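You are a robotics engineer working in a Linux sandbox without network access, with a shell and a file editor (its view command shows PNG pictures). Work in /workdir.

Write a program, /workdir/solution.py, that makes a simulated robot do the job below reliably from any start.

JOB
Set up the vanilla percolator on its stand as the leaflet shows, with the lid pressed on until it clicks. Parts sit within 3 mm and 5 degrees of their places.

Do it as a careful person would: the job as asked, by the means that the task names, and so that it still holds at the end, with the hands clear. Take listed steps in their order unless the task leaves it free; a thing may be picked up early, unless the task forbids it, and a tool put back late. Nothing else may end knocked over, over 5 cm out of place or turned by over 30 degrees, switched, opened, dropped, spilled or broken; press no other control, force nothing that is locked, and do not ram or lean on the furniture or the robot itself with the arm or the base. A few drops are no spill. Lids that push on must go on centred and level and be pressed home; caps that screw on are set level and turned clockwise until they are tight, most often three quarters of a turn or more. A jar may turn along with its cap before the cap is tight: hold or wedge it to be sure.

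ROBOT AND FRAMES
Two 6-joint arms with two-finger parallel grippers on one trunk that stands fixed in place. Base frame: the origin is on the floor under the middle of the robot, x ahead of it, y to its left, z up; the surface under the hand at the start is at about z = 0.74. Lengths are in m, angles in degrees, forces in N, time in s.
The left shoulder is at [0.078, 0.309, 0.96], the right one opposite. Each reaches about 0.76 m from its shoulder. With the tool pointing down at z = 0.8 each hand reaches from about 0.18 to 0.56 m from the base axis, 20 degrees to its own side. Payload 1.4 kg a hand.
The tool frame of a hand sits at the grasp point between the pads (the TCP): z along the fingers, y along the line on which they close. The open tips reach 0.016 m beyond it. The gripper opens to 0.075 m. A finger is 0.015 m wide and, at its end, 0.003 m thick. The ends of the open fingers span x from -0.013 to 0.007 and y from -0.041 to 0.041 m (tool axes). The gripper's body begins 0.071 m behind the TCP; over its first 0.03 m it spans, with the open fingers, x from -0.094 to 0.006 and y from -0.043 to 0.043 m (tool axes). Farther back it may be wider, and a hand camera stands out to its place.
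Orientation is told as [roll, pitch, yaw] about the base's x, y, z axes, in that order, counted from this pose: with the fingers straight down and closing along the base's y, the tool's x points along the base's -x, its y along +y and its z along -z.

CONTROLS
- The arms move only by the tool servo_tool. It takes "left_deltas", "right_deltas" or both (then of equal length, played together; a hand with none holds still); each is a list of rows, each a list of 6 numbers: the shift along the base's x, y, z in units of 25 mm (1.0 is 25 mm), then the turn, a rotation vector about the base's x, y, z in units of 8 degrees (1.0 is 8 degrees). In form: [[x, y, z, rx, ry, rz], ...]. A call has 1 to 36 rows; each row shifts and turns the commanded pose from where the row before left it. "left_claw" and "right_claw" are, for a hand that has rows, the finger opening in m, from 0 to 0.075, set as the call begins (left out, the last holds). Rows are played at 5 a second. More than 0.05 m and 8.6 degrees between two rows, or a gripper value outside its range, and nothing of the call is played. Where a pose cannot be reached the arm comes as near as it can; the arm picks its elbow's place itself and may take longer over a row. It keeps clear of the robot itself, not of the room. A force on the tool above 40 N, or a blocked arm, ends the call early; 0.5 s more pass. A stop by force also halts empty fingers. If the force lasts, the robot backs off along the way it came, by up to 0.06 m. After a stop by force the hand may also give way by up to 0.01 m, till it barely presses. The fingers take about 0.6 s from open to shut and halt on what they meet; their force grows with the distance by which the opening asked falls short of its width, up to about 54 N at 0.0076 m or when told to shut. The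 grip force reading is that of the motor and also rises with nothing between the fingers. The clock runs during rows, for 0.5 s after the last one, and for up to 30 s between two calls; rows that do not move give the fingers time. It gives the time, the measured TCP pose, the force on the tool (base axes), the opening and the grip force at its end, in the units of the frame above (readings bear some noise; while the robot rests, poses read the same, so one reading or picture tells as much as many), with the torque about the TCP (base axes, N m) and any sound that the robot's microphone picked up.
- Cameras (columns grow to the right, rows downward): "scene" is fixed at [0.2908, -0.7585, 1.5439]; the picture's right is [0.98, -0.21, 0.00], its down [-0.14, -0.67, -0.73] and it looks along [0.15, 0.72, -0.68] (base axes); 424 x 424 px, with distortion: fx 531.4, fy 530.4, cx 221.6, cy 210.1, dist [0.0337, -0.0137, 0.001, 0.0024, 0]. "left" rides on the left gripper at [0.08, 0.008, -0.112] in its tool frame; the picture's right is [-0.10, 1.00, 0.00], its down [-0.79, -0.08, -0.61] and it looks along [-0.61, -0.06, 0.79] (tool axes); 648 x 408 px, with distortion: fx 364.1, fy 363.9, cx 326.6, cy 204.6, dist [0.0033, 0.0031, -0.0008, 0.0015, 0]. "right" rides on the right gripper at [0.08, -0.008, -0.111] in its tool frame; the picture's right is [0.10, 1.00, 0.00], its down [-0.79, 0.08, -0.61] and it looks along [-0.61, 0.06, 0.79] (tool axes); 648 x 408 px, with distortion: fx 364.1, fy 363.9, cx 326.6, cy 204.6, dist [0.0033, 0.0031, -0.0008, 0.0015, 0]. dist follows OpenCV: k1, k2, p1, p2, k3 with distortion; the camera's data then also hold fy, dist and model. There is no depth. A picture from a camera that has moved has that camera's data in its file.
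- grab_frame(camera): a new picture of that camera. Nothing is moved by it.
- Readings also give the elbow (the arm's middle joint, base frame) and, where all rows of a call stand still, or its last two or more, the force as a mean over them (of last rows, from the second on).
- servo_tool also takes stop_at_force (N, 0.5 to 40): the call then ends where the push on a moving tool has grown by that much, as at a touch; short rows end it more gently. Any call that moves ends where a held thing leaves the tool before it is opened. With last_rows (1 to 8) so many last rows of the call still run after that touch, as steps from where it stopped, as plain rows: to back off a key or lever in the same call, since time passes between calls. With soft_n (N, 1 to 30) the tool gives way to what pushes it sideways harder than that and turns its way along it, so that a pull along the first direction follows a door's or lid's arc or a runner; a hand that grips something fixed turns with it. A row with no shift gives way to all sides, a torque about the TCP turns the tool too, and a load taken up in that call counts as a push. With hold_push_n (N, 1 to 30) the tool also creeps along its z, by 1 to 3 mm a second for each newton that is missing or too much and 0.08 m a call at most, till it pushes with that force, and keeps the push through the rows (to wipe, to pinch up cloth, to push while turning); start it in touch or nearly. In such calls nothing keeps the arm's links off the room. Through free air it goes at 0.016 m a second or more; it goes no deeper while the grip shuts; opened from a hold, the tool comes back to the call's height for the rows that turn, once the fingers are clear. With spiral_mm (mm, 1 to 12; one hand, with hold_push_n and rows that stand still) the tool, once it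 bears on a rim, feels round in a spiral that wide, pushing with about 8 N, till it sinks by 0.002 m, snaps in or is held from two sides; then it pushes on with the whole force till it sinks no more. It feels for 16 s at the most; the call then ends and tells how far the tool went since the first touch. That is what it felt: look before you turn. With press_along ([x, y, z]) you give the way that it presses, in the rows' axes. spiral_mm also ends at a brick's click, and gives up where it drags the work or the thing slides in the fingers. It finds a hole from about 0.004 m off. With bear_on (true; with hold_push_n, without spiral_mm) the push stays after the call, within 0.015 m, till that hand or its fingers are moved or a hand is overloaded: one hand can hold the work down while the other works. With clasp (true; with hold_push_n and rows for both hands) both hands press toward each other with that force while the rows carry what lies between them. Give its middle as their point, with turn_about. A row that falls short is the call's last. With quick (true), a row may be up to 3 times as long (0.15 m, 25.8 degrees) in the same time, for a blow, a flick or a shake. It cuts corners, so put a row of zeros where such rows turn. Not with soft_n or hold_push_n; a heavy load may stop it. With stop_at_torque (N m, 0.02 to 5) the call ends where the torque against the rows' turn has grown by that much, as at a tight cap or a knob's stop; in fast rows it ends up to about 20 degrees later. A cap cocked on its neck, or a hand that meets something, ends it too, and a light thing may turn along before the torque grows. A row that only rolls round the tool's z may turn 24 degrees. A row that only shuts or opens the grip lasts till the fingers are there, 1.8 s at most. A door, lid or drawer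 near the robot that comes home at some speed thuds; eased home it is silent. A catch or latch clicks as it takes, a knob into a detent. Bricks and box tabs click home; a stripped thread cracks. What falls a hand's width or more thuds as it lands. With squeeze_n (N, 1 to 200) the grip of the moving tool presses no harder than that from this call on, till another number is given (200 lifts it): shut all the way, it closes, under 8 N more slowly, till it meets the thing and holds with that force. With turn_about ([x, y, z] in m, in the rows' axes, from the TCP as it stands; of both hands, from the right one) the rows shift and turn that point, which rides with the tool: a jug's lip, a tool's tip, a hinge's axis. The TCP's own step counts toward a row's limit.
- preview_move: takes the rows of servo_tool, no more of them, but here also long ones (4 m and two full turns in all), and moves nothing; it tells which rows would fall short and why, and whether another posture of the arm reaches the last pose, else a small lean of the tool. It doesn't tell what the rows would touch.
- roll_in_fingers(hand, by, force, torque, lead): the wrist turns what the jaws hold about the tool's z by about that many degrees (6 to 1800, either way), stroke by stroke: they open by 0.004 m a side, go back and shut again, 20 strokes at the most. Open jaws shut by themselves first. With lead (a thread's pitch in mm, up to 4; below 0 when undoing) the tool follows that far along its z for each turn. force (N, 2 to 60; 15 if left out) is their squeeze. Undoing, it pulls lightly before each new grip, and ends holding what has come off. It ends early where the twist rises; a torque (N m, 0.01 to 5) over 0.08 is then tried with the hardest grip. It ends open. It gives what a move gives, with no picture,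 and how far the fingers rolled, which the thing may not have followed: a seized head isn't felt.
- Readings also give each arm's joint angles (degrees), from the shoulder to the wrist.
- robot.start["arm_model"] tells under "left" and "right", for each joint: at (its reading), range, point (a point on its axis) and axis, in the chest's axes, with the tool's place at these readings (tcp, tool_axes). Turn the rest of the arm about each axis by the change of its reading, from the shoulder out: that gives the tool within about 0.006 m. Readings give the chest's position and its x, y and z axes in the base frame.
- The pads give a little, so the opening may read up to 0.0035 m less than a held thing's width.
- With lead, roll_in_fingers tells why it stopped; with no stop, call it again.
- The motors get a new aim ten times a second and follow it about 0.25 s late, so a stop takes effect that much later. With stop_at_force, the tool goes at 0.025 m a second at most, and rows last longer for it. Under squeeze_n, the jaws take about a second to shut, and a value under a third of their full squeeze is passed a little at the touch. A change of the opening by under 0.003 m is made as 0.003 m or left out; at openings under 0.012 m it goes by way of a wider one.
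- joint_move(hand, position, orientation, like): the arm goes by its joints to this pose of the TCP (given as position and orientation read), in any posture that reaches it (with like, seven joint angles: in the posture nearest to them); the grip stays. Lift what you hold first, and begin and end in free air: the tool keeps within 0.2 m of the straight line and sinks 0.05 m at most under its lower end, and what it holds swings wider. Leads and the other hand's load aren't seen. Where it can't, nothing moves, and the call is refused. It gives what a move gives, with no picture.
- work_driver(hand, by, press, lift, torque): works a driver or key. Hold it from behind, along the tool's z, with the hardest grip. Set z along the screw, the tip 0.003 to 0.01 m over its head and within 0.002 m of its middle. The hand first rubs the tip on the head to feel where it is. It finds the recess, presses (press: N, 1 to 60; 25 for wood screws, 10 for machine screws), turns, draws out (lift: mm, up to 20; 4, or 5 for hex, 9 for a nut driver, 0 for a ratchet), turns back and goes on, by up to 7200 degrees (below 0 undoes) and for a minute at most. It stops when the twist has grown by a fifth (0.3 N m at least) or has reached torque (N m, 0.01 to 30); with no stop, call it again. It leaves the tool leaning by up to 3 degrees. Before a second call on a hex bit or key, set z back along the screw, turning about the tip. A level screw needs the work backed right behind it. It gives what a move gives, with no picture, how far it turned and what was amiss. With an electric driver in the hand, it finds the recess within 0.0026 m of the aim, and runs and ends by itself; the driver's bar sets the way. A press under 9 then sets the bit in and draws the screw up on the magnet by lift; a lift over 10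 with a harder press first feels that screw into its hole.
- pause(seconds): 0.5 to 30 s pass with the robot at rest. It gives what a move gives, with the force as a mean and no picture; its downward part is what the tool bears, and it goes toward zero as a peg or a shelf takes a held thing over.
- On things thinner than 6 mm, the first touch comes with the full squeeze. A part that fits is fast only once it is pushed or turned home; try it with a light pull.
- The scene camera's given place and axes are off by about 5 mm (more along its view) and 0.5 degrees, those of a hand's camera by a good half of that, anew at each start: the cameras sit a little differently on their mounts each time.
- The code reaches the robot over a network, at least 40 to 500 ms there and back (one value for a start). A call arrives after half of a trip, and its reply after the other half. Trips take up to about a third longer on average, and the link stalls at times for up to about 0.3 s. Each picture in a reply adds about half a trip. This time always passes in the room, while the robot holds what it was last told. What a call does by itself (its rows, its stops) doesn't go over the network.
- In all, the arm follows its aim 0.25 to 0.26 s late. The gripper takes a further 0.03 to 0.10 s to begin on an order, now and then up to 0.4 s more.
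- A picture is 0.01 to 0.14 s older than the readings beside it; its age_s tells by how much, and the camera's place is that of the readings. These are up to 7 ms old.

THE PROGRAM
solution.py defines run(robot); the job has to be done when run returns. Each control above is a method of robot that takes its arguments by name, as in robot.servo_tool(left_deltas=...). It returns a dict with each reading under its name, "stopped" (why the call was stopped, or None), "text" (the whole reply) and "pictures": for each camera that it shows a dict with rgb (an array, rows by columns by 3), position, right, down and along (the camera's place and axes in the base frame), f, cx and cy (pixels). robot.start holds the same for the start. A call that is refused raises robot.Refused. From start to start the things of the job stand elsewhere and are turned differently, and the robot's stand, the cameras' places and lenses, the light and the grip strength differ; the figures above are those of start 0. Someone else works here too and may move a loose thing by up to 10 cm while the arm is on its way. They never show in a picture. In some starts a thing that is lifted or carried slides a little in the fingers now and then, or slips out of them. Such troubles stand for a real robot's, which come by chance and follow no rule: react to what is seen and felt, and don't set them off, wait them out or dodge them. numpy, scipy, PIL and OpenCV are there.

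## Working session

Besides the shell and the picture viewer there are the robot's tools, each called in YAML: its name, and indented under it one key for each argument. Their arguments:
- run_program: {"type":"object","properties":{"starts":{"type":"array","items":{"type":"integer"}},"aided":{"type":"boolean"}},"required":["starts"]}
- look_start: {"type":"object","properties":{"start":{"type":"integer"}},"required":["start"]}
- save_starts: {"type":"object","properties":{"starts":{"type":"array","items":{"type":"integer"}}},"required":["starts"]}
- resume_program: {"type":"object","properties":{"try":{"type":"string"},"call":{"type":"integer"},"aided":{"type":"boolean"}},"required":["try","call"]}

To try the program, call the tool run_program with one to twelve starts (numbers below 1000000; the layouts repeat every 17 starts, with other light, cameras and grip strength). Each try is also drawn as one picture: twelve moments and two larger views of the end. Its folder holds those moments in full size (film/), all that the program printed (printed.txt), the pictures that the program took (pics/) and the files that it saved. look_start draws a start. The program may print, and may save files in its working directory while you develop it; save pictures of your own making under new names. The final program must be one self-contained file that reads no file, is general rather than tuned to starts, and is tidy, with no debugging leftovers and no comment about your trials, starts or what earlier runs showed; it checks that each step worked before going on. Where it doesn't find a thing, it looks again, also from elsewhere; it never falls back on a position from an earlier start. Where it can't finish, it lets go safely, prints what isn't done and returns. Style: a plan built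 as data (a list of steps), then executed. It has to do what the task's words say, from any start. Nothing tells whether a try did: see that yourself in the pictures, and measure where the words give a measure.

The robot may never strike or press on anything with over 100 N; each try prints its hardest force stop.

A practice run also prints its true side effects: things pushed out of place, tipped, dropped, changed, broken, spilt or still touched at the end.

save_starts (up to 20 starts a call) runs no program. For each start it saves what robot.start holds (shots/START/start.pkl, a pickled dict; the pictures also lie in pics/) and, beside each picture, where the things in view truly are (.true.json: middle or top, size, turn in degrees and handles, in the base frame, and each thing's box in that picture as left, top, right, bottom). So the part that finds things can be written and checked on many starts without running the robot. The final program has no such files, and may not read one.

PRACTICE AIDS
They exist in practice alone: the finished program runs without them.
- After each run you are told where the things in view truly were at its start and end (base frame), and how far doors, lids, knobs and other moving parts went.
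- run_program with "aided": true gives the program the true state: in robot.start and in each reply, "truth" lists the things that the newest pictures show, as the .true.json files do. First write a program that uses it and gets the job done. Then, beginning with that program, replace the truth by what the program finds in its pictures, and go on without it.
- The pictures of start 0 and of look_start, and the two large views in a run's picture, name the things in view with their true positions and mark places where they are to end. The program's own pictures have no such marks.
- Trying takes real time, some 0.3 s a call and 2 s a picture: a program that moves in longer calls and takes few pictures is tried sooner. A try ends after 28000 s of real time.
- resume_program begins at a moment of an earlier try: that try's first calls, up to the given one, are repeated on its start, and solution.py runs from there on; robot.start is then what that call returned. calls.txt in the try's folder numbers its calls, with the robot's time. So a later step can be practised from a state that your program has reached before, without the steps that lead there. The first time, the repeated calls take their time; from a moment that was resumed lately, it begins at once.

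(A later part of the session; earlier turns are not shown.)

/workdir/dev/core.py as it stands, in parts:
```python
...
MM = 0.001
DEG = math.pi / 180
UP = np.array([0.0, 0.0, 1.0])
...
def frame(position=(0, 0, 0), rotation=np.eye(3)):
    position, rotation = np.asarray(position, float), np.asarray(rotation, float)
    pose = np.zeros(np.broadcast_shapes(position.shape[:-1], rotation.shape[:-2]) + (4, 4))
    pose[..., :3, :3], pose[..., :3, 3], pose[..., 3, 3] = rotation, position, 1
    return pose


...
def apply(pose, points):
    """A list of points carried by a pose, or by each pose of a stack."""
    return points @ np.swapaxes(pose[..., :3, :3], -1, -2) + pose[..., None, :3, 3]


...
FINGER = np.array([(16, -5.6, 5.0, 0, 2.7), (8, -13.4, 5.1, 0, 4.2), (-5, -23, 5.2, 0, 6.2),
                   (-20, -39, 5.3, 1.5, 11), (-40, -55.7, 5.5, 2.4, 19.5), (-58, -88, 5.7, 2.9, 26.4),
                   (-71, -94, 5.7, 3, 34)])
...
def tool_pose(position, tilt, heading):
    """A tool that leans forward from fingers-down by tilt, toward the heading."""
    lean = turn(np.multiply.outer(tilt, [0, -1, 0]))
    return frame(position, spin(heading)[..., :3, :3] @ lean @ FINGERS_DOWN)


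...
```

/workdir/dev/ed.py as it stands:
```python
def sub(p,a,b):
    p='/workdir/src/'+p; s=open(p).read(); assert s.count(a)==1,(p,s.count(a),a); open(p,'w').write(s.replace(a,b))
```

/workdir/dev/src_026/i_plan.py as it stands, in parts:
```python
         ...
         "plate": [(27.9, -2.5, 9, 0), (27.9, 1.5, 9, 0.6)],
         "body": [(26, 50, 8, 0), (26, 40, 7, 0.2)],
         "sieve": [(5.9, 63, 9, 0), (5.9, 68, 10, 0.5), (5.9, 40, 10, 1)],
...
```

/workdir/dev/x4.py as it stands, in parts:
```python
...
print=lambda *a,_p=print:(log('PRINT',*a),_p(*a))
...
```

```bash
cd /workdir; cat src/k_run.py; cat src/d_models.py; cat dev/t10.py dev/t38.py
```

```text
# ---------------------------------------------------------------- pressing

# The arm is soft, so a command straight down would push at a slant and tip the percolator over.
# Each joint is therefore offset by just what its share of the wanted force takes.
JOINT_STIFFNESS = np.array([80, 80, 80, 10, 10, 10.0])  # N m per radian
FINGERTIP = np.array([5, 0, 16]) * MM
LID_TOP = 43.4 * MM
PRESS_FORCES = np.arange(4, 37, 4)


def clicked(cell):
    return any(word in sound for sound in cell.sounds for word in ("snap", "click"))


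def pressing_stance(cell):
    """The hand and the most upright tool pose with which both fingertips rest on the lid, beside its knob."""
    top = point_at(cell.places["lid"], UP * LID_TOP)
    for lean in np.arange(20, 50, 2) * DEG:
        for side in sides_near(cell, top):
            ahead = unit((top - cell.shoulder(side)) * [1, 1, 0])
            tool = tool_pose(top - 12 * MM * ahead, lean, math.atan2(ahead[1], ahead[0])) @ frame(-FINGERTIP)
            if cell.posture(side, np.array([tool, shifted(tool, UP * 22 * MM)]))[1].min() > 4 * DEG:
                return side, tool, ahead
    raise Impasse("no hand reaches the top of the lid")


def push(cell, side, direction):
    """Pushes with the fingertips, harder step by step, till a click is heard or they start to wander."""
    chain, base, touch = cell.chains[side], inverse(cell.calibration.world_from_base()), cell.tool(side)
    angles = chain.solve(cell.reading(side))[0]
    links = chain.links(angles)
    levers = point_at(base @ touch, FINGERTIP) - point_at(links, chain.points)
    give = dot(np.cross(levers, rotate(base, direction)), rotate(links, chain.axes)) / JOINT_STIFFNESS
    reached = 0
    for force in PRESS_FORCES:
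        cell.play(side, chain.pose(angles + np.outer(np.linspace(reached, force, 5)[1:], give)))
        reached = force
        if clicked(cell) or length(cell.miss(side, touch, FINGERTIP)[:2]) > 7 * MM:
            break
    cell.play(side, chain.pose(angles + np.outer(np.linspace(reached, 0, 12)[1:], give)))


# ---------------------------------------------------------------- the job

ATTEMPTS = 7


def make_way(cell):
    """Sets forward any part that the growing percolator would put out of reach."""
    empty_hands(cell)
    for index, name in enumerate(SEATS):
        if index and length(middle_of(name, cell.places[name])[:2]) < 0.2:
            with cell.supposing({below: seat_of(cell, below) for below in list(SEATS)[:index]}):
                end = seat_stances(cell, name)
                shut_in = not best_move(Stances(cell, name, cell.places[name]), end, COST_LIMIT / 2)
            if shut_in:
                relay(cell, present_stances(cell, name), end)


def install(cell, name):
    """Puts a part in its seat."""
    if not in_seat(cell, name):
        side = cell.holder(name) or fetch(cell, name)
        hold = cell.holds[side]
        hold.tries += 1
        release = best_release(cell, side, frame(origin(seat_of(cell, name))), SEATS[name])
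        if not release or hold.tries > 2:
            set_down(cell, side)
            raise Trouble(f"the {name} needs a new grip")
        Descent(cell, side, release, SEATS[name]).run()
        if not in_seat(cell, name):
            raise Trouble(f"the {name} does not sit right")
    if name not in cell.seated:
        cell.seated.append(name)


def views_of_stack(cell):
    point = middle_of("body", cell.places["body"]) + UP * 0.02
    views = [view for side in SIDES if (view := look_at(cell, side, point, 0.3, 25 * DEG))]
    if not views:
        raise Trouble("neither hand gets a view of the percolator")
    return views


def press_lid(cell):
    """Presses the lid down till it clicks."""
    if clicked(cell):
        return
    side, tool, ahead = pressing_stance(cell)
    cell.park(other(side))
    cell.travel(side, shifted(tool, UP * 22 * MM), 28 * MM)
    try:
        for height, across in ((22 * MM, 2.5 * MM), (5 * MM, 1.5 * MM)):
            cell.glide(side, shifted(tool, UP * height), 4 * MM)
            cell.settle(side, shifted(tool, UP * height), across, point=FINGERTIP)
        cell.glide(side, shifted(tool, -UP * 3 * MM), 2 * MM)
        push(cell, side, ahead * math.tan(10 * DEG) - UP)
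    finally:
        cell.trims[side] = np.zeros(6)
        cell.glide(side, shifted(tool, UP * 25 * MM), 6 * MM)
    if not clicked(cell):
        sight_rest(cell, "lid", views_of_stack(cell))
        if not in_seat(cell, "lid"):
            cell.unseat("lid")
        raise Trouble("the lid has not clicked")


def inspect(cell):
    """Looks at the finished percolator from both sides."""
    views = views_of_stack(cell)
    for name in ("lid", "body", "plate"):
        sight_rest(cell, name, views)
        if not in_seat(cell, name):
            raise Impasse(f"the {name} is out of its seat")


def withdraw(cell):
    """Leaves nothing in the hands, and takes them clear of everything."""
    for side in SIDES:
        for action in (set_down, Cell.park) if cell.holds[side] else (Cell.park,):
            try:
                action(cell, side)
            except (Trouble, cell.robot.Refused) as trouble:
                print(f"While withdrawing: {trouble}.")


@dataclass(frozen=True)
class Step:
    text: str
    action: Callable
    parts: tuple = ()


PLAN = [Step("find the parts", search),
        Step("bring hidden parts forward", make_way),
        Step("stand the beaker in the ring", install, ("beaker",)),
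        Step("put the bridge plate on the pins", install, ("plate",)),
        Step("hang the body in the plate", install, ("body",)),
        Step("lower the sieve into the body", install, ("sieve",)),
        Step("slide the basket over the stem", install, ("basket",)),
        Step("put the spreader disc on the stem", install, ("disc",)),
        Step("put the lid on", install, ("lid",)),
        Step("press the lid till it clicks", press_lid),
        Step("check the percolator", inspect)]


def execute(cell, plan):
    """Works through the steps, going back to one that has come undone. Returns those that are left."""
    index, failures = 0, Counter()
    while index < len(plan) and failures[index] < ATTEMPTS:
        step = plan[index]
        try:
            search(cell)
            step.action(cell, *step.parts)
            index += 1
        except (Trouble, cell.robot.Refused) as trouble:
            print(f"Trying to {step.text}: {trouble}.")
            failures[index] += 1
            index = next((number for number in range(index) if not set(plan[number].parts) <= set(cell.seated)), index)
        except Impasse as impasse:
            print(f"Giving up: {impasse}.")
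            break
    return plan[index:]


def run(robot):
    cell = Cell(robot)
    left = execute(cell, PLAN)
    withdraw(cell)
    print("Not done: " + "; ".join(step.text for step in left) + "." if left else "The percolator is set up.")
# ---------------------------------------------------------------- the kit, the bench and the hands
# The world frame is that of the stand: its origin lies under the ring's middle, on the board's top.

WORLD = np.eye(4)
TABLE_LEVEL = -8 * MM
POST = [(0, 16.5), (6.93, 16.5, "|"), (6.93, 85.4, "o"), (3.42, 85.4, "|"), (3.42, 100.2, "o"),
        (1.5, 103.2, "o"), (0, 103.2)]
BOARD = slab(oblong(20, 280, 640, 11.1), -8, 0, drawn=[0], step=12 * MM)
STAND = [slab(oblong(0, 98.4, 148.4, 3), 0, 15.3, drawn=[15.3], step=7 * MM),
         slab(oblong(0, 99.8, 149.8, 3), 3.6, 14.3, drawn=[3.6], step=7 * MM),
         Lathe([(24.75, 16.5, "o"), (30, 16.5, "o"), (30, 20.8, "o"), (24.75, 20.8, "o")]),
         Lathe(POST, (0, 55.1, 0)), Lathe(POST, (0, -55.1, 0))]
LABEL = slab([(-102.9, 50.2), (-115.3, 50.2), (-115.3, -50.2), (-102.9, -50.2)], 0, 0.3,
             drawn=[0.3], step=7 * MM)
CUP = Lathe([(20, 0, "o|"), (20, 32, "o"), (16.5, 32, "o"), (16.5, 0)], (-50, 245.3, 0))
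PEDESTAL = Lathe([(0, 0), (14, 0, "o"), (14, 7, "o"), (0, 7)], (70.5, -140.2, 0))
RAILS = [box((55, 105), (y - 3, y + 3), (0, 7)) for y in (165, 235)]
RIG = Shape(BOARD, LABEL, *STAND, CUP, PEDESTAL)
GROUND = Shape(BOARD, box((-400, 600), (-800, 800), (-60, -8)), PEDESTAL, *RAILS)
FIXTURES = Shape(*STAND, CUP)
SUPPORTS = Shape(PEDESTAL, *RAILS)
NEIGHBOURS = Shape(
    Block([(x, y, z) for y in (-250, 270) for x, z in ((180, -8), (270, 265), (420, -8))]),  # leaflet
    Block([(x, y, -8) for x in (32, 150) for y in (412, 650)]
          + [(x, y, 45) for x in (58, 120) for y in (470, 600)]),  # the heap of cloth
    box((-500, 500), (-900, -458), (100, 154)),  # side table
    box((-500, 500), (-900, -505), (-60, 228)))  # its frame and what stands on it

PLATE_OUTLINE = [(sense * x, sense * y) for sense in (1, -1) for x, y in
                 [(27.8, -4.7), (27.8, 4.7), (10.5, 61.7), (4.1, 66.8), (-4.1, 66.8), (-10.5, 61.7)]]
SHAPES = {
    "beaker": Shape(Lathe([(0, 0), (23.5, 0), (23.5, 1.7, "o|"), (24.1, 53), (24.35, 55.6, "o"),
                           (22.2, 55.6, "o"), (22.2, 2), (0, 2)], opaque=False), turned=True),
    "plate": Shape(slab(PLATE_OUTLINE, 0.4, 9.9, drawn=[0.4, 9.9],
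                        bores=[(0, 0, 15.85), (0, 55, 3.85), (0, -55, 3.85)])),
    "body": Shape(Lathe([(0, 0), (3.3, 0, "|"), (15.4, 20, "o|"), (15.4, 30), (26, 30.4, "o"),
                         (26, 33, "o|"), (26, 77), (29, 77, "o"), (29, 79.3, "o"), (26, 79.3, "|"),
                         (26, 89.2, "o"), (23.2, 89.2, "o"), (23.2, 33), (0, 33)]), turned=True),
    "sieve": Shape(Lathe([(0, 0), (22.3, 0.3, "o"), (21.7, 3.9, "o"), (5.94, 3.9, "|"),
                          (5.94, 79.1, "o"), (2.66, 82.2, "o"), (0, 82.2)]), turned=True),
    "basket": Shape(Lathe([(6.5, 0, "o"), (22, 0, "o|"), (22, 63.9, "o"), (19.5, 63.9, "o"),
                           (6.8, 63.5, "o")]), turned=True),
    "disc": Shape(Lathe([(6.45, 0, "o"), (22.15, 0, "o"), (22.15, 3, "o"), (12, 3.45, "o|"),
                         (12, 12.06, "o"), (6.45, 12.06, "o")]), turned=True),
    "lid": Shape(Lathe([(26.5, 0, "o"), (29.4, 0, "o|"), (29.4, 43.4, "o"), (8.4, 43.4, "|"),
                        (9.9, 57.3, "o"), (0, 57.3), (0, 40), (26.5, 40)]), turned=True),
}

# A finger's cross-sections along the tool's z: (z, front x, back x, inner y, outer y).
FINGER = np.array([(16, -5.6, 5.0, 0, 2.7), (8, -13.4, 5.1, 0, 4.2), (-5, -23, 5.2, 0, 6.2),
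                   (-20, -39, 5.3, 1.5, 11), (-40, -55.7, 5.5, 2.4, 19.5), (-58, -88, 5.7, 2.9, 26.4),
                   (-71, -94, 5.7, 3, 34)])
OPEN = 75 * MM


def finger_lines(opening):
    """The edges of both fingers that the hand's own camera sees, as solids without a body."""
    z, front, back, inner, outer = FINGER[:-1].T
    lines = []
    for sense in (1, -1):
        inside, outside = sense * (opening / MM / 2 + np.array([inner, outer]))
        lines += [np.c_[back, outside, z], np.c_[front, inside, z],
                  [(back[0], inside[0], z[0]), (back[0], outside[0], z[0])],
                  [(back[0], inside[0], z[0]), (front[0], inside[0], z[0])]]
    corners = [(x, y, z) for x in (-90, -80) for y in (-5, 5) for z in (-150, -140)]
    return Shape(Block(corners, lines, step=2.5 * MM))


@cache
def hand_shape(opening_mm):
    """What a hand hides, a little too large."""
    solids = [box((-96, 8), (-88, 88), (-110, -68)), box((-80, -8), (-35, 35), (-210, -110))]
    for sense in (1, -1):
        for sections in FINGER[:3], FINGER[2:]:
            solids.append(Block([(x, sense * (opening_mm / 2 + y), z + (z > 10))
                                 for z, front, back, inner, outer in sections
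                                 for x in (front - 1.5, back + 0.5) for y in (inner - 0.3, outer + 1)]))
    return Shape(*solids)


@cache
def hand_cloud(opening_mm):
    """Points on a hand, and how much farther than the fingertips each has to stay from things."""
    points = []
    for z in np.r_[16:-20:-4, -20:-72:-8]:
        front, back, inner, outer = (np.interp(-z, -FINGER[:, 0], column) for column in FINGER.T[1:])
        for x in np.linspace(front, back, 2 + int((back - front) / (6 if z > -20 else 12))):
            points += [(x, sense * (opening_mm / 2 + y), z, max(0, -z) / 25)
                       for sense in (1, -1) for y in (inner, outer)]
    span = max(45, opening_mm / 2 + 42)
    points += [(x, y, z, 5) for x in np.linspace(-94, 6, 7) for y in np.linspace(-span, span, 11)
               for z in (-73, -100) if z > -80 or abs(y) == span or x in (-94, 6)]
    points += [(-44, 0, z, 42) for z in (-125, -160, -195)]
    points += [(x, 0, -124, 10) for x in (15, 35, 55)]
    points += [(80 + 0.61 * back + 0.79 * out, y, -112 - 0.79 * back + 0.61 * out, 4.5)  # the camera
               for back in (-1, 12, 25) for out in (-13, 0, 13) for y in (-21, -7, 7, 21)]
    points = np.array(points) * MM
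    return points[:, :3], points[:, 3]
"""offline plans: t10.py dq4 layout..."""
from core import *; import pickle,glob,sys,time,json,os
exec(open('/workdir/dev/state.py').read())
class R: start=None
def txt(n,m):
    T=inverse(m.hold.grip); al=angle_between(axis_of(T),-UP)/DEG*np.sign(-T[2,0])
    return '%s %s a%.0f h%.0f k%.0f c%.1f'%(n[:3],m.side[0],al,origin(T)[2]*1e3,length(turn_vector((m.grasp@m.hold.grip)[:3,:3]))/DEG,m.cost)
def load(L,dq):
    if L==14:
        c=revive(R,sorted(glob.glob('/workdir/runs/016_start65/state_*.pkl'),key=lambda p:int(p.split('_')[-1][:-4]))[1],{'a':1})
        c.reply=pickle.load(open('/workdir/shots/14/start.pkl','rb'))
    else: c=pickle.load(open(glob.glob(f'/workdir/runs/01[01]_start{L+34}')[0]+'/cell.pkl','rb'))
    st=pickle.load(open(f'/workdir/shots/{L}/start.pkl','rb')); cal=Calibration(c.chains,c.calibration.mounts)
    t=[t for f in glob.glob(f'/workdir/shots/{L}/pics/*.true.json') for t in (lambda j:j if isinstance(j,list) else j['things'])(json.load(open(f))) if t['name']=='bridge plate'][0]
    cal.values[:2]=np.array(t['centre'][:2])-[.08,.2]-STAND_GUESS[:2]
    for s in SIDES: cal.values[cal.columns(s)[9]]=dq*DEG
    c.places['plate']=least_turned(c.places['plate']); c.calibration=cal; c.seated=[]; c.mishaps=[]; c.last_seen={}
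    return c
if __name__=='__main__':
  for a in sys.argv[2:]:
    c=load(int(a),float(sys.argv[1])); o=[]; t=time.time(); first=dict(c.places)
    for n in SEATS:
        B=seat_stances(c,n); m=best_move(Stances(c,n,c.places[n]),B)
        if m:
            if m.cost>2.5 or n in os.environ.get('SHOW',''): o.append(txt(n,m))
        if not m or m.cost>7:
            now=c.places; c.places=first; m=best_relay(c,Stances(c,n,c.places[n]),B); c.places=now
            o.append('RELAY '+(txt(n,m)+' to %s %s'%((middle_of(n,m.goal)*1e3).round(),axis_of(m.goal).round(1)) if m else n+' NONE'))
        c.places[n]=seat_of(c,n); c.seated.append(n)
    try: s,T,_=pressing_stance(c); o.append('press %s %.0f'%(s[0],angle_between(axis_of(T),-UP)/DEG))
    except Impasse: o.append('NO PRESS')
    print(int(a)%17,' | '.join(o),'%.0fs'%(time.time()-t),flush=True)
"""grips: part, lean, width read, what followed"""
import glob,re,sys,collections,numpy as np
want=sys.argv[1]; S=collections.defaultdict(list)
for f in sorted(sum((glob.glob(f'/workdir/runs/{p}*/log.txt') for p in sys.argv[2:]),[])):
    L=open(f).read().splitlines(); mv=None
    for i,l in enumerate(L):
        m=re.match(r'move (\w+) \w+ a(\d+)',l)
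        if m: mv=m.groups()
        if l.startswith('RELAY'): mv=(l.split()[1],'R')
        m=re.search(r' grip n4 .* w([\d.]+)',l)
        if m and mv and any(' take n' in x for x in L[i+1:i+3]):
            end=next((x for x in L[i+1:] if 'slipped' in x or ' grip n4' in x),'')
            S[mv].append('%s%s'%(m[1],'!'+f.split('/')[-2][9:] if 'slipped' in end else ''))
for k in sorted(S):
    if want in('all',k[0]): print(k,' '.join(S[k]) if want!='all' else '%d: %s..%s %s'%(len(S[k]),min(S[k])[:4],max(S[k])[:4],[s for s in S[k] if '!' in s]))
```

```bash
cd /workdir; export OMP_NUM_THREADS=1 OPENBLAS_NUM_THREADS=1; cd dev; python3 t38.py all 022 025 026; python3 t38.py body 016 017 018 019 02
```

```text
('basket', '30') 1: 42.6..42.6 []
('basket', '38') 21: 42.6..43.8 ['42.8!105']
('basket', '52') 2: 43.7..43.7 []
('basket', '68') 4: 42.8..43.7 []
('basket', '75') 5: 42.6..43.8 []
('basket', '82') 1: 42.8..42.8 []
('basket', 'R') 7: 42.7..43.2 []
('beaker', '30') 20: 46.0..47.3 []
('beaker', '38') 10: 46.1..47.4 ['47.4!118', '46.6!120']
('beaker', '45') 6: 45.8..47.3 []
('body', '38') 22: 54.3..55.2 []
('body', '52') 1: 50.8..50.8 []
('body', '75') 12: 50.9..54.2 ['53.6!95', '53.2!123', '52.9!123']
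('body', '90') 3: 50.8..52.1 ['51.2!95']
('body', 'R') 3: 54.6..55.1 []
('disc', '30') 3: 22.5..22.8 []
('disc', '38') 19: 22.2..23.1 []
('disc', '45') 8: 22.4..23.0 []
('disc', '52') 3: 22.4..22.9 []
('disc', 'R') 4: 22.3..22.6 []
('lid', '38') 31: 57.6..58.4 []
('lid', '45') 2: 57.8..58.1 []
('plate', '30') 6: 53.7..54.4 []
('plate', '38') 10: 53.7..55.0 []
('plate', '45') 11: 53.4..54.5 []
('plate', '52') 6: 53.2..54.1 []
('plate', 'R') 3: 53.7..54.1 []
('sieve', '30') 2: 10.9..11.1 []
('sieve', '38') 31: 10.7..11.1 ['11.0!87', '11.0!99']
('sieve', '45') 2: 10.8..10.8 []
('body', '37') 54.6 55.1 54.7
('body', '38') 54.8 55.0 54.6 54.6 54.7 55.0 54.8 55.2 54.3 55.1 55.0 55.0 54.9 55.0 54.3 55.1 55.0 54.9 54.9 55.2 54.8 54.9 54.7 54.7 55.1 54.8 54.9 55.1 54.8 54.9 54.6 54.7 54.7 55.1 55.2 55.2
('body', '45') 56.8 56.8 56.7
('body', '52') 57.3!54 57.2 57.4 56.5 57.4 50.8
('body', '60') 56.7
('body', '75') 52.9 55.2 52.5 53.2 53.0 52.8 51.8 53.6 53.6!95 53.6 53.7 54.2 50.9 51.6 53.2!123 52.9!123 52.4
('body', '90') 50.8 51.2!95 52.1
('body', 'R') 55.0 54.6 55.1 54.8
```

```bash
cd /workdir; cat src/g_cell.py
```

```text
# ---------------------------------------------------------------- moving and looking

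HORIZON = 30 * MM
TRAVEL_GAP = 16 * MM
JOINT_ROOM = 3 * DEG
LOAD_SAG = 4 * MM
UNSEEN_THINGS = Shape(box((-260, 190), (-440, 440), (-8, 88)))
TRUNK = Shape(Block([(x, y, z) for y in (-450, 450)
                     for x, z in ((0, 600), (157, 600), (157, 900), (125, 935), (0, 935))]))
UPPER_ARM_RADIUS = 42 * MM


class Trouble(Exception):
    """A step went wrong in a way that a new attempt may mend."""


class Impasse(Exception):
    """The job cannot be taken any further."""


@dataclass
class Hold:
    """A part in a hand, with its pose in the tool's axes."""
    name: str
    grip: np.ndarray
    width: float
    tries: int = 0  # at putting it in its seat with this grip


def other(side):
    return SIDES[1 - SIDES.index(side)]


def tool_pose(position, tilt, heading):
    """A tool that leans forward from fingers-down by tilt, toward the heading."""
    lean = turn(np.multiply.outer(tilt, [0, -1, 0]))
    return frame(position, spin(heading)[..., :3, :3] @ lean @ FINGERS_DOWN)


PARKED = {side: tool_pose([0.3, y, 0.96], 10 * DEG, 0) for side, y in zip(SIDES, (0.33, -0.33))}


def stride(poses):
    """The lengths of the steps between poses, with turns counted at a hand's length."""
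    twists = twist_between(poses[:-1], poses[1:])
    return np.maximum(length(twists[:, :3]), 0.25 * length(twists[:, 3:]))


class Cell:
    """The robot, and what is known of the things around it."""

    def __init__(self, robot):
        self.robot, self.reply, self.sounds = robot, robot.start, []
        self.chains = {side: Chain(robot.start, side) for side in SIDES}
        self.calibration = Calibration(self.chains, {
            side: inverse(self.reading(side)) @ camera_pose(robot.start["pictures"][side]) for side in SIDES})
        self.aims = {side: self.reading(side) for side in SIDES}
        self.trims = {side: np.zeros(6) for side in SIDES}
        self.holds = {side: None for side in SIDES}
        self.places, self.last_seen, self.seated, self.wary = {}, {}, [], False
        self.finger_views, self.mishaps = {side: [] for side in SIDES}, []

    # -- readings

    def reading(self, side):
        rotation = Rotation.from_euler("xyz", self.reply[side + "_orientation"], degrees=True).as_matrix()
        return frame(self.reply[side + "_position"], rotation @ FINGERS_DOWN)

    def tool(self, side):
        return self.calibration.tool(side, self.reading(side))

    def opening(self, side):
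        return self.reply[side + "_grip_width"]

    def shoulder(self, side):
        return point_at(self.calibration.world_from_base(), self.chains[side].points[0])

    def posture(self, side, tools, rounds=3):
        """Joint readings for tool poses in the world, and the room that they and the true joints have left."""
        chain = self.chains[side]
        angles, room = chain.solve(self.calibration.reading_for(side, tools, rounds))
        true_room = chain.solve(inverse(self.calibration.world_from_base()) @ tools)[1]
        return angles, np.minimum(room, true_room + 5 * DEG)

    def holder(self, name):
        return next((side for side, hold in self.holds.items() if hold and hold.name == name), None)

    def missing(self):
        return [name for name in SHAPES if name not in self.places and not self.holder(name)]

    def unseat(self, name):
        """Takes back that a part, and whatever came after it, is in its seat."""
        if name in self.seated:
            del self.seated[self.seated.index(name):]

    def lose(self, name):
        """Forgets where a part is, but for a pose at which to begin the search."""
        side = self.holder(name)
        if side:
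            self.last_seen[name], self.holds[side] = self.tool(side) @ self.holds[side].grip, None
        else:
            self.last_seen[name] = self.places.pop(name)
        self.unseat(name)

    @contextmanager
    def supposing(self, places):
        """Plans as if some parts were elsewhere."""
        real, self.places = self.places, self.places | places
        try:
            yield
        finally:
            self.places = real

    @contextmanager
    def warily(self):
        """Keeps the hands above the height of anything that may have been moved."""
        self.wary = True
        try:
            yield
        finally:
            self.wary = False

    def things(self):
        """The shapes that stand on the bench, with their poses."""
        return [(FIXTURES, WORLD)] + [(SHAPES[name], pose) for name, pose in self.places.items()]

    # -- clearance

    def obstacles(self, without=()):
        """Shapes with their poses and the extra distance to keep from each."""
        found = [(GROUND, WORLD, 0), (FIXTURES, WORLD, MM), (NEIGHBOURS, WORLD, 6 * MM),
                 (TRUNK, self.calibration.world_from_base(), 0)]
        found += [(SHAPES[name], pose, 2 * MM) for name, pose in self.places.items() if name not in without]
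        return found + [(UNSEEN_THINGS, WORLD, 0)] * bool(self.wary or self.missing())

    def joints(self, side, angles):
        chain = self.chains[side]
        return point_at(self.calibration.world_from_base() @ chain.links(angles), chain.points)

    def arm_balls(self, side, angles, tools):
        """Centres and radii of balls that enclose the arm; the first five cover its links."""
        joints = self.joints(side, angles)
        elbow, wrist, swivel = joints[..., 2, :], joints[..., 3, :], joints[..., 4, :]
        links = np.stack([elbow + share * (wrist - elbow) for share in (0, 0.35, 0.7, 1)] + [swivel], -2)
        hand = np.array([(0, 0, -5, 50), (-20, 0, -45, 70), (-44, 45, -85, 62), (-44, -45, -85, 62),
                         (-44, 0, -160, 55), (40, 0, -122, 20), (84, 0, -117, 26)]) * MM
        return np.concatenate([links, apply(tools, hand[:, :3])], -2), np.r_[np.full(5, 0.05), hand[:, 3]]

    def clearance(self, side, tools, opening, hold=None, without=(), angles=None, parked=False):
        """For each tool pose, the least distance of the arm and its load from the things and from the other arm,
        as that stands or as it will when it is parked."""
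        angles = self.posture(side, tools)[0] if angles is None else angles
        points, margins = hand_cloud(round(opening / MM))
        if hold:
            load = apply(hold.grip, SHAPES[hold.name].cloud[::2])
            points, margins = np.vstack([points, load]), np.r_[margins, np.zeros(len(load))]
        balls, radii = self.arm_balls(side, angles, tools)
        cloud, joints = apply(tools, points), self.joints(side, angles)[:, None]
        least = (from_segment(cloud, joints[..., 1, :], joints[..., 2, :]) - margins).min(1) - UPPER_ARM_RADIUS
        cloud, margins = np.concatenate([cloud, balls[:, :5]], 1), np.r_[margins, radii[:5]]
        for shape, pose, keep in self.obstacles(without):
            near = length(cloud - point_at(pose, shape.middle)) < shape.radius + HORIZON + keep + margins
            gaps = np.full(near.shape, 1.0)
            needs = np.broadcast_to(margins + keep, near.shape)[near]
            gaps[near] = shape.distance(apply(inverse(pose), cloud[near]), HORIZON + needs) - needs
            least = np.minimum(least, gaps.min(1))
        mate = other(side)
        reading = PARKED[mate] if parked else self.reading(mate)
        tool = self.calibration.world_from_base() @ reading if parked else self.tool(mate)
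        others, sizes = self.arm_balls(mate, self.chains[mate].solve(reading)[0], tool)
        gaps = length(balls[:, :, None] - others) - radii[:, None] - sizes
        return np.minimum(np.minimum(least, gaps.min((1, 2)) - 10 * MM), HORIZON)

    def dislike(self, side, tools):
        """A cost for tool poses near those at which something has gone wrong."""
        offsets = [tools - pose for hand, pose in self.mishaps if hand == side]
        gaps = [np.maximum(length(origin(offset)), 0.15 * length(offset[..., :3, :3]).max(-1)) for offset in offsets]
        return sum(3 * np.exp(-(gap / 0.04) ** 2) for gap in gaps)

    # -- motion

    def play(self, side, aims, opening=None, **options):
        """Sends the arm through commanded poses."""
        aims = np.concatenate([[self.aims[side]], aims])
        turns = turn_vector(aims[1:, :3, :3] @ np.swapaxes(aims[:-1, :3, :3], 1, 2))
        rows = np.c_[np.diff(origin(aims), axis=0) / 0.025, turns / (8 * DEG)]
        if opening is not None:
            options[side + "_claw"] = float(np.clip(opening, 0, OPEN))
        for first in range(0, len(rows), 36):
            self.reply = self.robot.servo_tool(**{side + "_deltas": rows[first:first + 36].tolist()}, **options)
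            self.sounds += [str(self.reply["heard"])] if "heard" in self.reply else []
            self.aims[side] = aims[min(first + 36, len(rows))]
            stopped = self.reply["stopped"] or any("out of reach" in key for key in self.reply)
            if stopped:
                self.aims[side], self.trims[side] = self.reading(side), np.zeros(6)
                self.mishaps.append((side, self.calibration.tool(side, aims[-1])))
            for hand, hold in self.holds.items():
                if hold and self.opening(hand) < hold.width - 8.5 * MM:
                    self.lose(hold.name)
                    raise Trouble(f"the {hold.name} slipped out of the fingers")
            if stopped:
                raise Trouble(f"the {side} hand was stopped")

    def aim_for(self, side, tool):
        """The command for a tool pose, with the correction that was found for the arm's lag."""
        reading, trim = self.calibration.reading_for(side, tool), self.trims[side]
        return frame(origin(reading) + trim[:3], turn(trim[3:]) @ reading[..., :3, :3])

    def glide(self, side, goal, step=8 * MM, rows=2, **options):
        """Moves the tool in a straight line."""
        ends = np.array([self.aims[side], self.aim_for(side, goal)])
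        rows = max(rows, math.ceil(stride(ends)[0] / step))
        self.play(side, between(*ends, np.arange(1, rows + 1) / rows), **options)

    def miss(self, side, goal, point=(0, 0, 0)):
        """The shift of a point of the tool and the turn that are still missing, in the world's axes."""
        tool = self.tool(side)
        return np.r_[point_at(goal, point) - point_at(tool, point), turn_vector(goal[:3, :3] @ tool[:3, :3].T)]

    def trim(self, side, correction):
        limit = np.repeat([25 * MM, 4 * DEG], 3)
        self.trims[side] = np.clip(self.trims[side] + correction, -limit, limit)

    def settle(self, side, goal, across=1.2 * MM, above=2 * MM, below=2 * MM, point=(0, 0, 0), tries=5):
        """Corrects the command till the readings say that a point of the tool is at its goal."""
        for _ in range(tries):
            miss = self.miss(side, goal, point)
            level = -above < miss[2] < below
            if length(miss[:2]) < across and level and length(miss[3:]) < 1.2 * DEG:
                return
            self.trim(side, self.miss(side, goal) * [0.8, 0.8, not level or miss[2] < 0, 0.7, 0.7, 0.7])
            self.glide(side, goal, rows=3)

    def grip(self, side, opening, **options):
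        self.play(side, [self.aims[side]] * 4, opening, **options)
        return self.opening(side)

    def route(self, side, goal):
        """Joint angles along a free way to the goal, or None."""
        chain, hold, opening = self.chains[side], self.holds[side], self.opening(side)
        ends = np.array([self.tool(side), goal])
        (first, last), room = self.posture(side, ends)
        if room[1] < 0:
            return None
        end_gaps = np.minimum(self.clearance(side, ends, opening, hold) - MM, TRAVEL_GAP)

        def shortfall(stops):
            counts = [2 + int(abs(b - a).max() / (2.5 * DEG)) for a, b in zip(stops, stops[1:])]
            angles = np.vstack([np.linspace(a, b, count) for a, b, count in zip(stops, stops[1:], counts)])
            tools = self.calibration.tool(side, chain.pose(angles))
            way = np.r_[0, np.cumsum(stride(tools))]
            ways = np.array([way, way[-1] - way])
            needed = np.maximum(end_gaps[:, None] + 0.15 * ways, np.minimum(end_gaps[:, None] + 0.6 * ways, 0))
            needed = np.minimum(needed.min(0), TRAVEL_GAP)
            return (needed - self.clearance(side, tools, opening, hold, angles=angles)).max(), angles

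        def detours():
            yield []
            inward = unit((self.shoulder(side) - origin(ends)) * [1, 1, 0])
            low = origin(ends)[:, 2]
            for rise in np.arange(0, 0.22, 0.03):
                for pulls in [(0, 0), (0.05, 0), (0, 0.05), (0.05, 0.05), (0.12, 0.12)]:
                    lifts = np.outer(low.max() + rise - low, UP)
                    stops, room = self.posture(side, shifted(ends, lifts + inward * np.array(pulls)[:, None]))
                    if room.min() > JOINT_ROOM:
                        yield list(stops)
            random = np.random.default_rng(0)
            for size in np.linspace(8, 35, 150) * DEG:
                stops = np.array([first, last]) + size * (random.normal(size=(2, 6)) * 0.6 - [0, 1, 0, 0, 0, 0])
                if (stops > chain.limits[:, 0] + JOINT_ROOM).all() and (stops < chain.limits[:, 1] - JOINT_ROOM).all() \
                        and chain.solve(chain.pose(stops))[1].min() > JOINT_ROOM:
                    yield list(stops)

        best = (7 * MM, None)
        for stops in detours():
            best = min(best, shortfall([first, *stops, last]), key=lambda found: found[0])
            if best[0] <= 0:
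                break
        return best[1]

    def travel(self, side, goal, opening=None):
        """Takes the tool to a pose on a free way, starting and ending gently."""
        angles = self.route(side, goal)
        if angles is None:
            self.mishaps.append((side, goal))
            raise Trouble(f"the {side} hand has no free way")
        chain = self.chains[side]
        way = np.r_[0, np.cumsum(stride(chain.pose(angles)) + 1e-9)]
        step = 14 * MM if self.holds[side] else 22 * MM
        count = 3 + int(way[-1] / step)
        pace = np.minimum(np.minimum(np.arange(1, count + 1), np.arange(count, 0, -1)), 3)
        marks = np.cumsum(pace) / pace.sum() * way[-1]
        aims = chain.pose(np.stack([np.interp(marks, way, column) for column in angles.T], 1))
        sag = UP * LOAD_SAG * bool(self.holds[side])
        offset = twist_between(shifted(chain.pose(angles[0]), sag), self.aims[side])
        fading = np.maximum(1 - np.arange(1, count + 1) / min(count, 8), 0)
        aims = nudged(shifted(aims, sag), np.outer(fading, offset))
        self.trims[side] = np.r_[sag, 0, 0, 0]
        self.play(side, np.concatenate([aims, aims[-1:]]), None if self.holds[side] else opening)

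    def park(self, side):
        """Draws a hand back to its own side, above everything. If it is hemmed in, the other hand goes first."""
        goals = {hand: self.calibration.world_from_base() @ PARKED[hand] for hand in SIDES}
        if length(origin(goals[side]) - origin(self.tool(side))) > 0.02:
            if self.route(side, goals[side]) is None:
                self.travel(other(side), goals[other(side)])
            self.travel(side, goals[side])

    # -- pictures

    def blockers(self, side):
        """What may stand between a hand's camera and the things that it looks at."""
        mate = other(side)
        held = [(SHAPES[hold.name], self.tool(hand) @ hold.grip) for hand, hold in self.holds.items() if hold]
        return [(hand_shape(round(self.opening(mate) / MM)), self.tool(mate))] + held + self.things()

    def look(self, side):
        """A new picture, placed in the world by the arm's readings and by what it shows of the rig."""
        calibration, opening = self.calibration, self.opening(side)
        picture = self.robot.grab_frame(camera=side)["pictures"][side]
        if not self.holds[side] and opening > 0.06 and len(self.finger_views[side]) < 4:
            self.finger_views[side].append((picture, opening))
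            pictures, openings = zip(*self.finger_views[side])
            calibration.tools[side] = sight_fingers([View(item) for item in pictures], openings,
                                                    inverse(calibration.mounts[side])).pose
        view = View(picture)
        reading = view.reading @ inverse(calibration.mounts[side])
        view.side, view.hand = side, (hand_shape(round(opening / MM)), calibration.tools[side])
        view.blockers = self.blockers(side)
        view.pose, view.doubt = calibration.expect(side, reading)
        fit = sight_rig(view)
        if fit:
            calibration.learn(side, reading, fit.cameras[0], fit.knowledge[0])
            view.pose = fit.cameras[0]
            view.doubt = np.linalg.inv(np.linalg.inv(view.doubt) + fit.knowledge[0]) + spread(0.1, 0.02)
        view.placed = bool(fit) or len(calibration.records[side]) > 2
        view.cached.clear()
        return view

    def vantage(self, side, point, distance, elevation, apart=(), subject=None, heading=None, pull=1):
        """A free tool pose from which the camera sees a point, preferably not along the given directions."""
        outward = point - self.shoulder(side)
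        outward = math.atan2(outward[1], outward[0])
        heading = outward if heading is None else heading
        headings, elevations, distances = (grid.ravel() for grid in np.meshgrid(
            outward + np.arange(-100, 101, 12.5) * DEG, elevation + np.arange(-24, 25, 8) * DEG,
            distance * np.array([0.85, 1, 1.2, 1.45])))
        rays = rotate(spin(headings), np.c_[np.cos(elevations), 0 * elevations, -np.sin(elevations)])
        mount = inverse(self.calibration.tools[side])
        lean = angle_between(axis_of(mount), UP)
        tools = tool_pose([0, 0, 0], 102 * DEG - elevations - lean, headings)
        tools = shifted(tools, point - rays * distances[:, None] - origin(tools @ mount))
        angles, room = self.posture(side, tools)
        costs = pull * (wrapped(headings - heading) / (70 * DEG)) ** 2 + ((elevations - elevation) / (22 * DEG)) ** 2 \
            + (np.log(distances / distance) / 0.3) ** 2 + (np.maximum(0, 12 * DEG - room) / (7 * DEG)) ** 2 \
            + self.dislike(side, tools)
        costs[room <= JOINT_ROOM] = np.inf
        for direction in apart:
            costs += 4 * np.maximum(0, 1 - angle_between(rays, direction) / (55 * DEG))
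        order = np.argsort(costs)[:np.isfinite(costs).sum()]
        found = []
        for batch in np.array_split(order, 1 + len(order) // 25):
            gaps = self.clearance(side, tools[batch], self.opening(side), self.holds[side], angles=angles[batch]) \
                if len(batch) else np.zeros(0)
            found += list(batch[gaps > TRAVEL_GAP])
            if len(found) >= (30 if subject else 1):
                break
        if not found:
            return None
        if subject:
            shape, pose, blockers = subject
            for index in found:
                eye = origin(tools[index] @ mount)
                points = apply(pose, shape.edges(point_at(inverse(pose), eye))[0][::3])
                hidden = np.any([solid.hides(apply(inverse(place), points), point_at(inverse(place), eye))
                                 for solid, place in blockers], 0)
                costs[index] += 8 * hidden.mean()
        return tools[min(found, key=lambda index: costs[index])]
```

```bash
cd /workdir; export OMP_NUM_THREADS=1 OPENBLAS_NUM_THREADS=1; cd dev; cat ed.py; (SHOW=body python3 t10.py 0 1 3 4 10 > /tmp/a0.txt 2>&1 &  SHOW=body python3 t10.py 3 1 3 4 10 > /tmp/a3.txt 2>&1; wait); cat /tmp/a0.txt /tmp/a3.txt
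python3 - <<'E'
from ed import *
sub('i_plan.py','"body": [(26, 50, 8, 0), (26, 40, 7, 0.2)],','"body": [(26, 50, 8, 0), (26, 35, 7, 0.1)],')
E
cd ..; python3 build.py; cd dev; (SHOW=body python3 t10.py 0 1 3 4 10 > /tmp/a0.txt 2>&1 &  SHOW=body python3 t10.py 3 1 3 4 10 > /tmp/a3.txt 2>&1; wait); cat /tmp/a0.txt /tmp/a3.txt
```

```text
def sub(p,a,b):
    p='/workdir/src/'+p; s=open(p).read(); assert s.count(a)==1,(p,s.count(a),a); open(p,'w').write(s.replace(a,b))
1 bod l a75 h49 k0 c1.6 | RELAY dis r a30 h21 k0 c1.2 to [-180.    0.   -2.] [-0.  0.  1.] | press r 20 4s
3 bod l a75 h49 k0 c2.2 | press r 20 2s
4 bod r a75 h49 k0 c2.0 | RELAY bas r a120 h46 k0 c1.9 to [ -60. -280.   22.] [1. 0. 0.] | dis r a45 h20 k0 c2.9 | press r 20 3s
10 bod l a75 h49 k0 c1.7 | press r 20 2s
1 bod l a75 h49 k0 c1.6 | RELAY dis r a30 h21 k0 c1.1 to [-180.    0.   -2.] [-0.  0.  1.] | press r 20 4s
3 bod l a75 h49 k0 c2.2 | press r 20 2s
4 bod r a75 h49 k0 c1.9 | RELAY bas r a120 h46 k0 c1.9 to [ -60. -280.   22.] [1. 0. 0.] | press r 20 3s
10 bod l a75 h49 k0 c1.7 | press r 20 2s
1 bod l a52 h49 k0 c1.6 | RELAY dis r a30 h21 k0 c1.2 to [-180.    0.   -2.] [-0.  0.  1.] | press r 20 4s
3 bod l a52 h49 k0 c2.2 | press r 20 3s
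4 bod r a60 h47 k0 c2.1 | RELAY bas r a120 h46 k0 c1.9 to [ -60. -280.   22.] [1. 0. 0.] | dis r a45 h20 k0 c2.9 | press r 20 3s
10 bod l a52 h49 k0 c1.7 | press r 20 2s
1 bod l a52 h49 k0 c1.6 | RELAY dis r a30 h21 k0 c1.1 to [-180.    0.   -2.] [-0.  0.  1.] | press r 20 4s
3 bod l a52 h49 k0 c2.2 | press r 20 3s
4 bod r a60 h47 k0 c2.1 | RELAY bas r a120 h46 k0 c1.9 to [ -60. -280.   22.] [1. 0. 0.] | press r 20 3s
10 bod l a52 h49 k0 c1.7 | press r 20 3s
```

```bash
cd /workdir/dev; cat > t39.py <<'E'
from core import *
def top(low,reach,lean):
    lean*=DEG
    height = low + (16 - reach) * math.cos(lean) + 5 * abs(math.sin(lean))
    tool = tool_pose(UP * height * MM, lean, 0) @ frame(-UP * reach * MM)
    z=np.linspace(16,-40,200); f=np.interp(-z,-FINGER[:,0],FINGER[:,1])
    p=apply(tool,np.c_[f,0*z,z]*MM)/MM
    p=np.vstack([p,apply(tool,np.c_[np.interp(-z,-FINGER[:,0],FINGER[:,2]),0*z,z]*MM)/MM])
    m=abs(p[:,0])<12.8
    return p[m,2].max()
for a in [(50,8,38),(50,8,45),(40,7,52),(40,7,75),(40,7,90),(35,7,52),(35,7,60),(35,7,75),(35,7,38),(40,7,38),(42,8,38),(40,8,38),(38,8,38)]:
    print(a,round(top(*a),1))
E
python3 t39.py
```

```text
(50, 8, 38) 100.6
(50, 8, 45) 132.5
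(40, 7, 52) 122.3
(40, 7, 75) 85.7
(40, 7, 90) 68.7
(35, 7, 52) 117.3
(35, 7, 60) 115.2
(35, 7, 75) 80.7
(35, 7, 38) 81.9
(40, 7, 38) 86.9
(42, 8, 38) 92.6
(40, 8, 38) 90.6
(38, 8, 38) 88.6
```

```bash
cd /workdir/dev; cat > t39.py <<'E'
from core import *
def width(low,reach,lean,dz=0,dx=0):
    lean*=DEG
    height = low + (16 - reach) * math.cos(lean) + 5 * abs(math.sin(lean))
    tool = tool_pose(UP * height * MM, lean, 0) @ frame(-UP * reach * MM)
    z=np.linspace(16,-71,400)[:,None]; I=lambda k:np.interp(-z,-FINGER[:,0],FINGER[:,k]); s=np.linspace(0,1,100)
    x=I(1)*s+I(2)*(1-s); p=apply(tool,np.stack([x,0*x,z+0*x],-1).reshape(-1,3)*MM)/MM+[dx,0,dz]
    inner=(I(3)+0*x).ravel()
    m=(abs(p[:,0])<29)&(p[:,2]>77)&(p[:,2]<79.3)
    return 2*(np.sqrt(29**2-p[m,0]**2)-inner[m]).max() if m.any() else 0
for a in [(50,8,38),(50,8,45),(40,7,52),(40,7,75),(40,7,90),(35,7,30),(35,7,38),(35,7,45),(35,7,52),(35,7,60),(35,7,75),(35,7,82),(35,7,90),(35,9,38),(35,9,52),(35,9,75),(40,7,38),(40,8,38),(50,8,30),(50,8,22)]:
    print(a,[round(width(*a,dz),1) for dz in (-3,0,3)],[round(width(*a,0,dx),1) for dx in (-2,2)])
E
python3 t39.py
```

```text
(50, 8, 38) [np.float64(57.5), np.float64(57.9), np.float64(58.0)] [np.float64(58.0), np.float64(57.7)]
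(50, 8, 45) [np.float64(57.8), np.float64(58.0), np.float64(58.0)] [np.float64(58.0), np.float64(57.9)]
(40, 7, 52) [np.float64(56.8), np.float64(57.2), np.float64(57.6)] [np.float64(57.5), np.float64(56.9)]
(40, 7, 75) [np.float64(53.4), np.float64(54.9), np.float64(56.3)] [np.float64(53.6), np.float64(56.0)]
(40, 7, 90) [np.float64(32.4), np.float64(39.0), np.float64(44.6)] [np.float64(34.5), np.float64(42.7)]
(35, 7, 30) [np.float64(54.7), np.float64(55.0), np.float64(55.5)] [np.float64(55.2), np.float64(54.9)]
(35, 7, 38) [np.float64(55.0), np.float64(55.5), np.float64(55.9)] [np.float64(55.7), np.float64(55.2)]
(35, 7, 45) [np.float64(55.6), np.float64(56.0), np.float64(56.4)] [np.float64(56.3), np.float64(55.7)]
(35, 7, 52) [np.float64(56.2), np.float64(56.6), np.float64(56.9)] [np.float64(56.9), np.float64(56.2)]
(35, 7, 60) [np.float64(56.5), np.float64(57.0), np.float64(57.4)] [np.float64(56.7), np.float64(56.9)]
(35, 7, 75) [np.float64(50.5), np.float64(52.3), np.float64(54.0)] [np.float64(50.5), np.float64(53.7)]
(35, 7, 82) [np.float64(41.6), np.float64(45.5), np.float64(48.6)] [np.float64(42.4), np.float64(48.1)]
(35, 7, 90) [np.float64(9.7), np.float64(25.9), np.float64(34.8)] [np.float64(17.3), np.float64(32.1)]
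(35, 9, 38) [np.float64(55.2), np.float64(55.6), np.float64(56.1)] [np.float64(55.9), np.float64(55.4)]
(35, 9, 52) [np.float64(56.4), np.float64(56.8), np.float64(57.2)] [np.float64(57.0), np.float64(56.5)]
(35, 9, 75) [np.float64(48.5), np.float64(50.5), np.float64(52.5)] [np.float64(48.4), np.float64(52.3)]
(40, 7, 38) [np.float64(55.8), np.float64(56.3), np.float64(56.8)] [np.float64(56.5), np.float64(56.0)]
(40, 8, 38) [np.float64(55.9), np.float64(56.4), np.float64(56.8)] [np.float64(56.6), np.float64(56.1)]
(50, 8, 30) [np.float64(57.1), np.float64(57.6), np.float64(58.0)] [np.float64(57.8), np.float64(57.4)]
(50, 8, 22) [np.float64(56.8), np.float64(57.4), np.float64(57.9)] [np.float64(57.5), np.float64(57.2)]
```

```bash
cd /workdir; grep -n "move body" runs/02[256]*/log.txt runs/01[6-9]*/log.txt | awk '{print $1,$2,$3,$4,$5,$6,$7,$8}' | grep -v "a38" ; cat dev/x4.py | head -80
```

```text
runs/022_start86/log.txt:122:move body left a75 cost 1.6  
runs/022_start88/log.txt:104:move body left a75 cost 2.4  
runs/022_start89/log.txt:90:move body right a75 cost 1.9  
runs/022_start95/log.txt:92:move body left a75 cost 1.7  
runs/022_start95/log.txt:114:move body left a90 cost 2.0  
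runs/022_start95/log.txt:140:move body left a90 cost 2.0  
runs/022_start95/log.txt:161:move body left a90 cost 3.5  
runs/022_start99/log.txt:114:move body None     
runs/025_start105/log.txt:88:move body left a75 cost 2.3  
runs/025_start106/log.txt:109:move body right a75 cost 1.9  
runs/025_start112/log.txt:111:move body left a75 cost 1.7  
runs/025_start116/log.txt:110:move body None     
runs/026_start120/log.txt:143:move body left a75 cost 1.6  
runs/026_start122/log.txt:86:move body left a75 cost 2.5  
runs/026_start123/log.txt:80:move body right a75 cost 1.9  
runs/026_start123/log.txt:103:move body left a75 cost 3.3  
runs/026_start123/log.txt:152:move body left a52 cost 5.0  
runs/026_start129/log.txt:110:move body left a75 cost 1.7  
runs/026_start133/log.txt:122:move body None     
runs/016_start52/log.txt:100:move body left a45 cost 1.3  
runs/016_start52/log.txt:132:move body right a37 cost 0.2  
runs/016_start53/log.txt:84:move body left a37 cost 0.2  
runs/016_start54/log.txt:88:move body left a52 cost 1.7  
runs/016_start55/log.txt:113:move body right a60 cost 1.8  
runs/016_start58/log.txt:81:move body left a37 cost 0.2  
runs/016_start61/log.txt:87:move body left a52 cost 1.5  
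import os
def _step(step):
    def action(c,*parts):
        log('=====',step.text); pickle.dump(state_of(c),open('state_%d.pkl'%c.robot.n,'wb')); step.action(c,*parts)
    return Step(step.text,action,step.parts)
for _n in ('take','set_down','check_ends','push','drag_disc'):
    def _w(f,n):
        def g(*a,**k): log('--',n); return f(*a,**k)
        return g
    G[_n]=_w(G[_n],_n)
wrap(G,'best_relay',lambda m,c,a,b:log('RELAY',a.name,m and '%s cost %.1f to %s'%(m.side,m.cost,pose_txt(m.goal))))
print=lambda *a,_p=print:(log('PRINT',*a),_p(*a))
def run(robot):
    robot=Recorder(robot); plan=[_step(s) for s in PLAN]
    if os.path.exists('/workdir/dev/resume.txt'):
        path,first=open('/workdir/dev/resume.txt').read().split(); c=revive(robot,path); plan=plan[int(first):]
    else: c=Cell(robot)
    CELL[0]=c
    try:
        left=execute(c,plan); withdraw(c)
        print('LEFT' if left else 'DONE',[s.text for s in left[:1]],round(time.time()-_T0),round(time.process_time()))
    except Exception:
        log(traceback.format_exc()); print(traceback.format_exc()[-400:])
```

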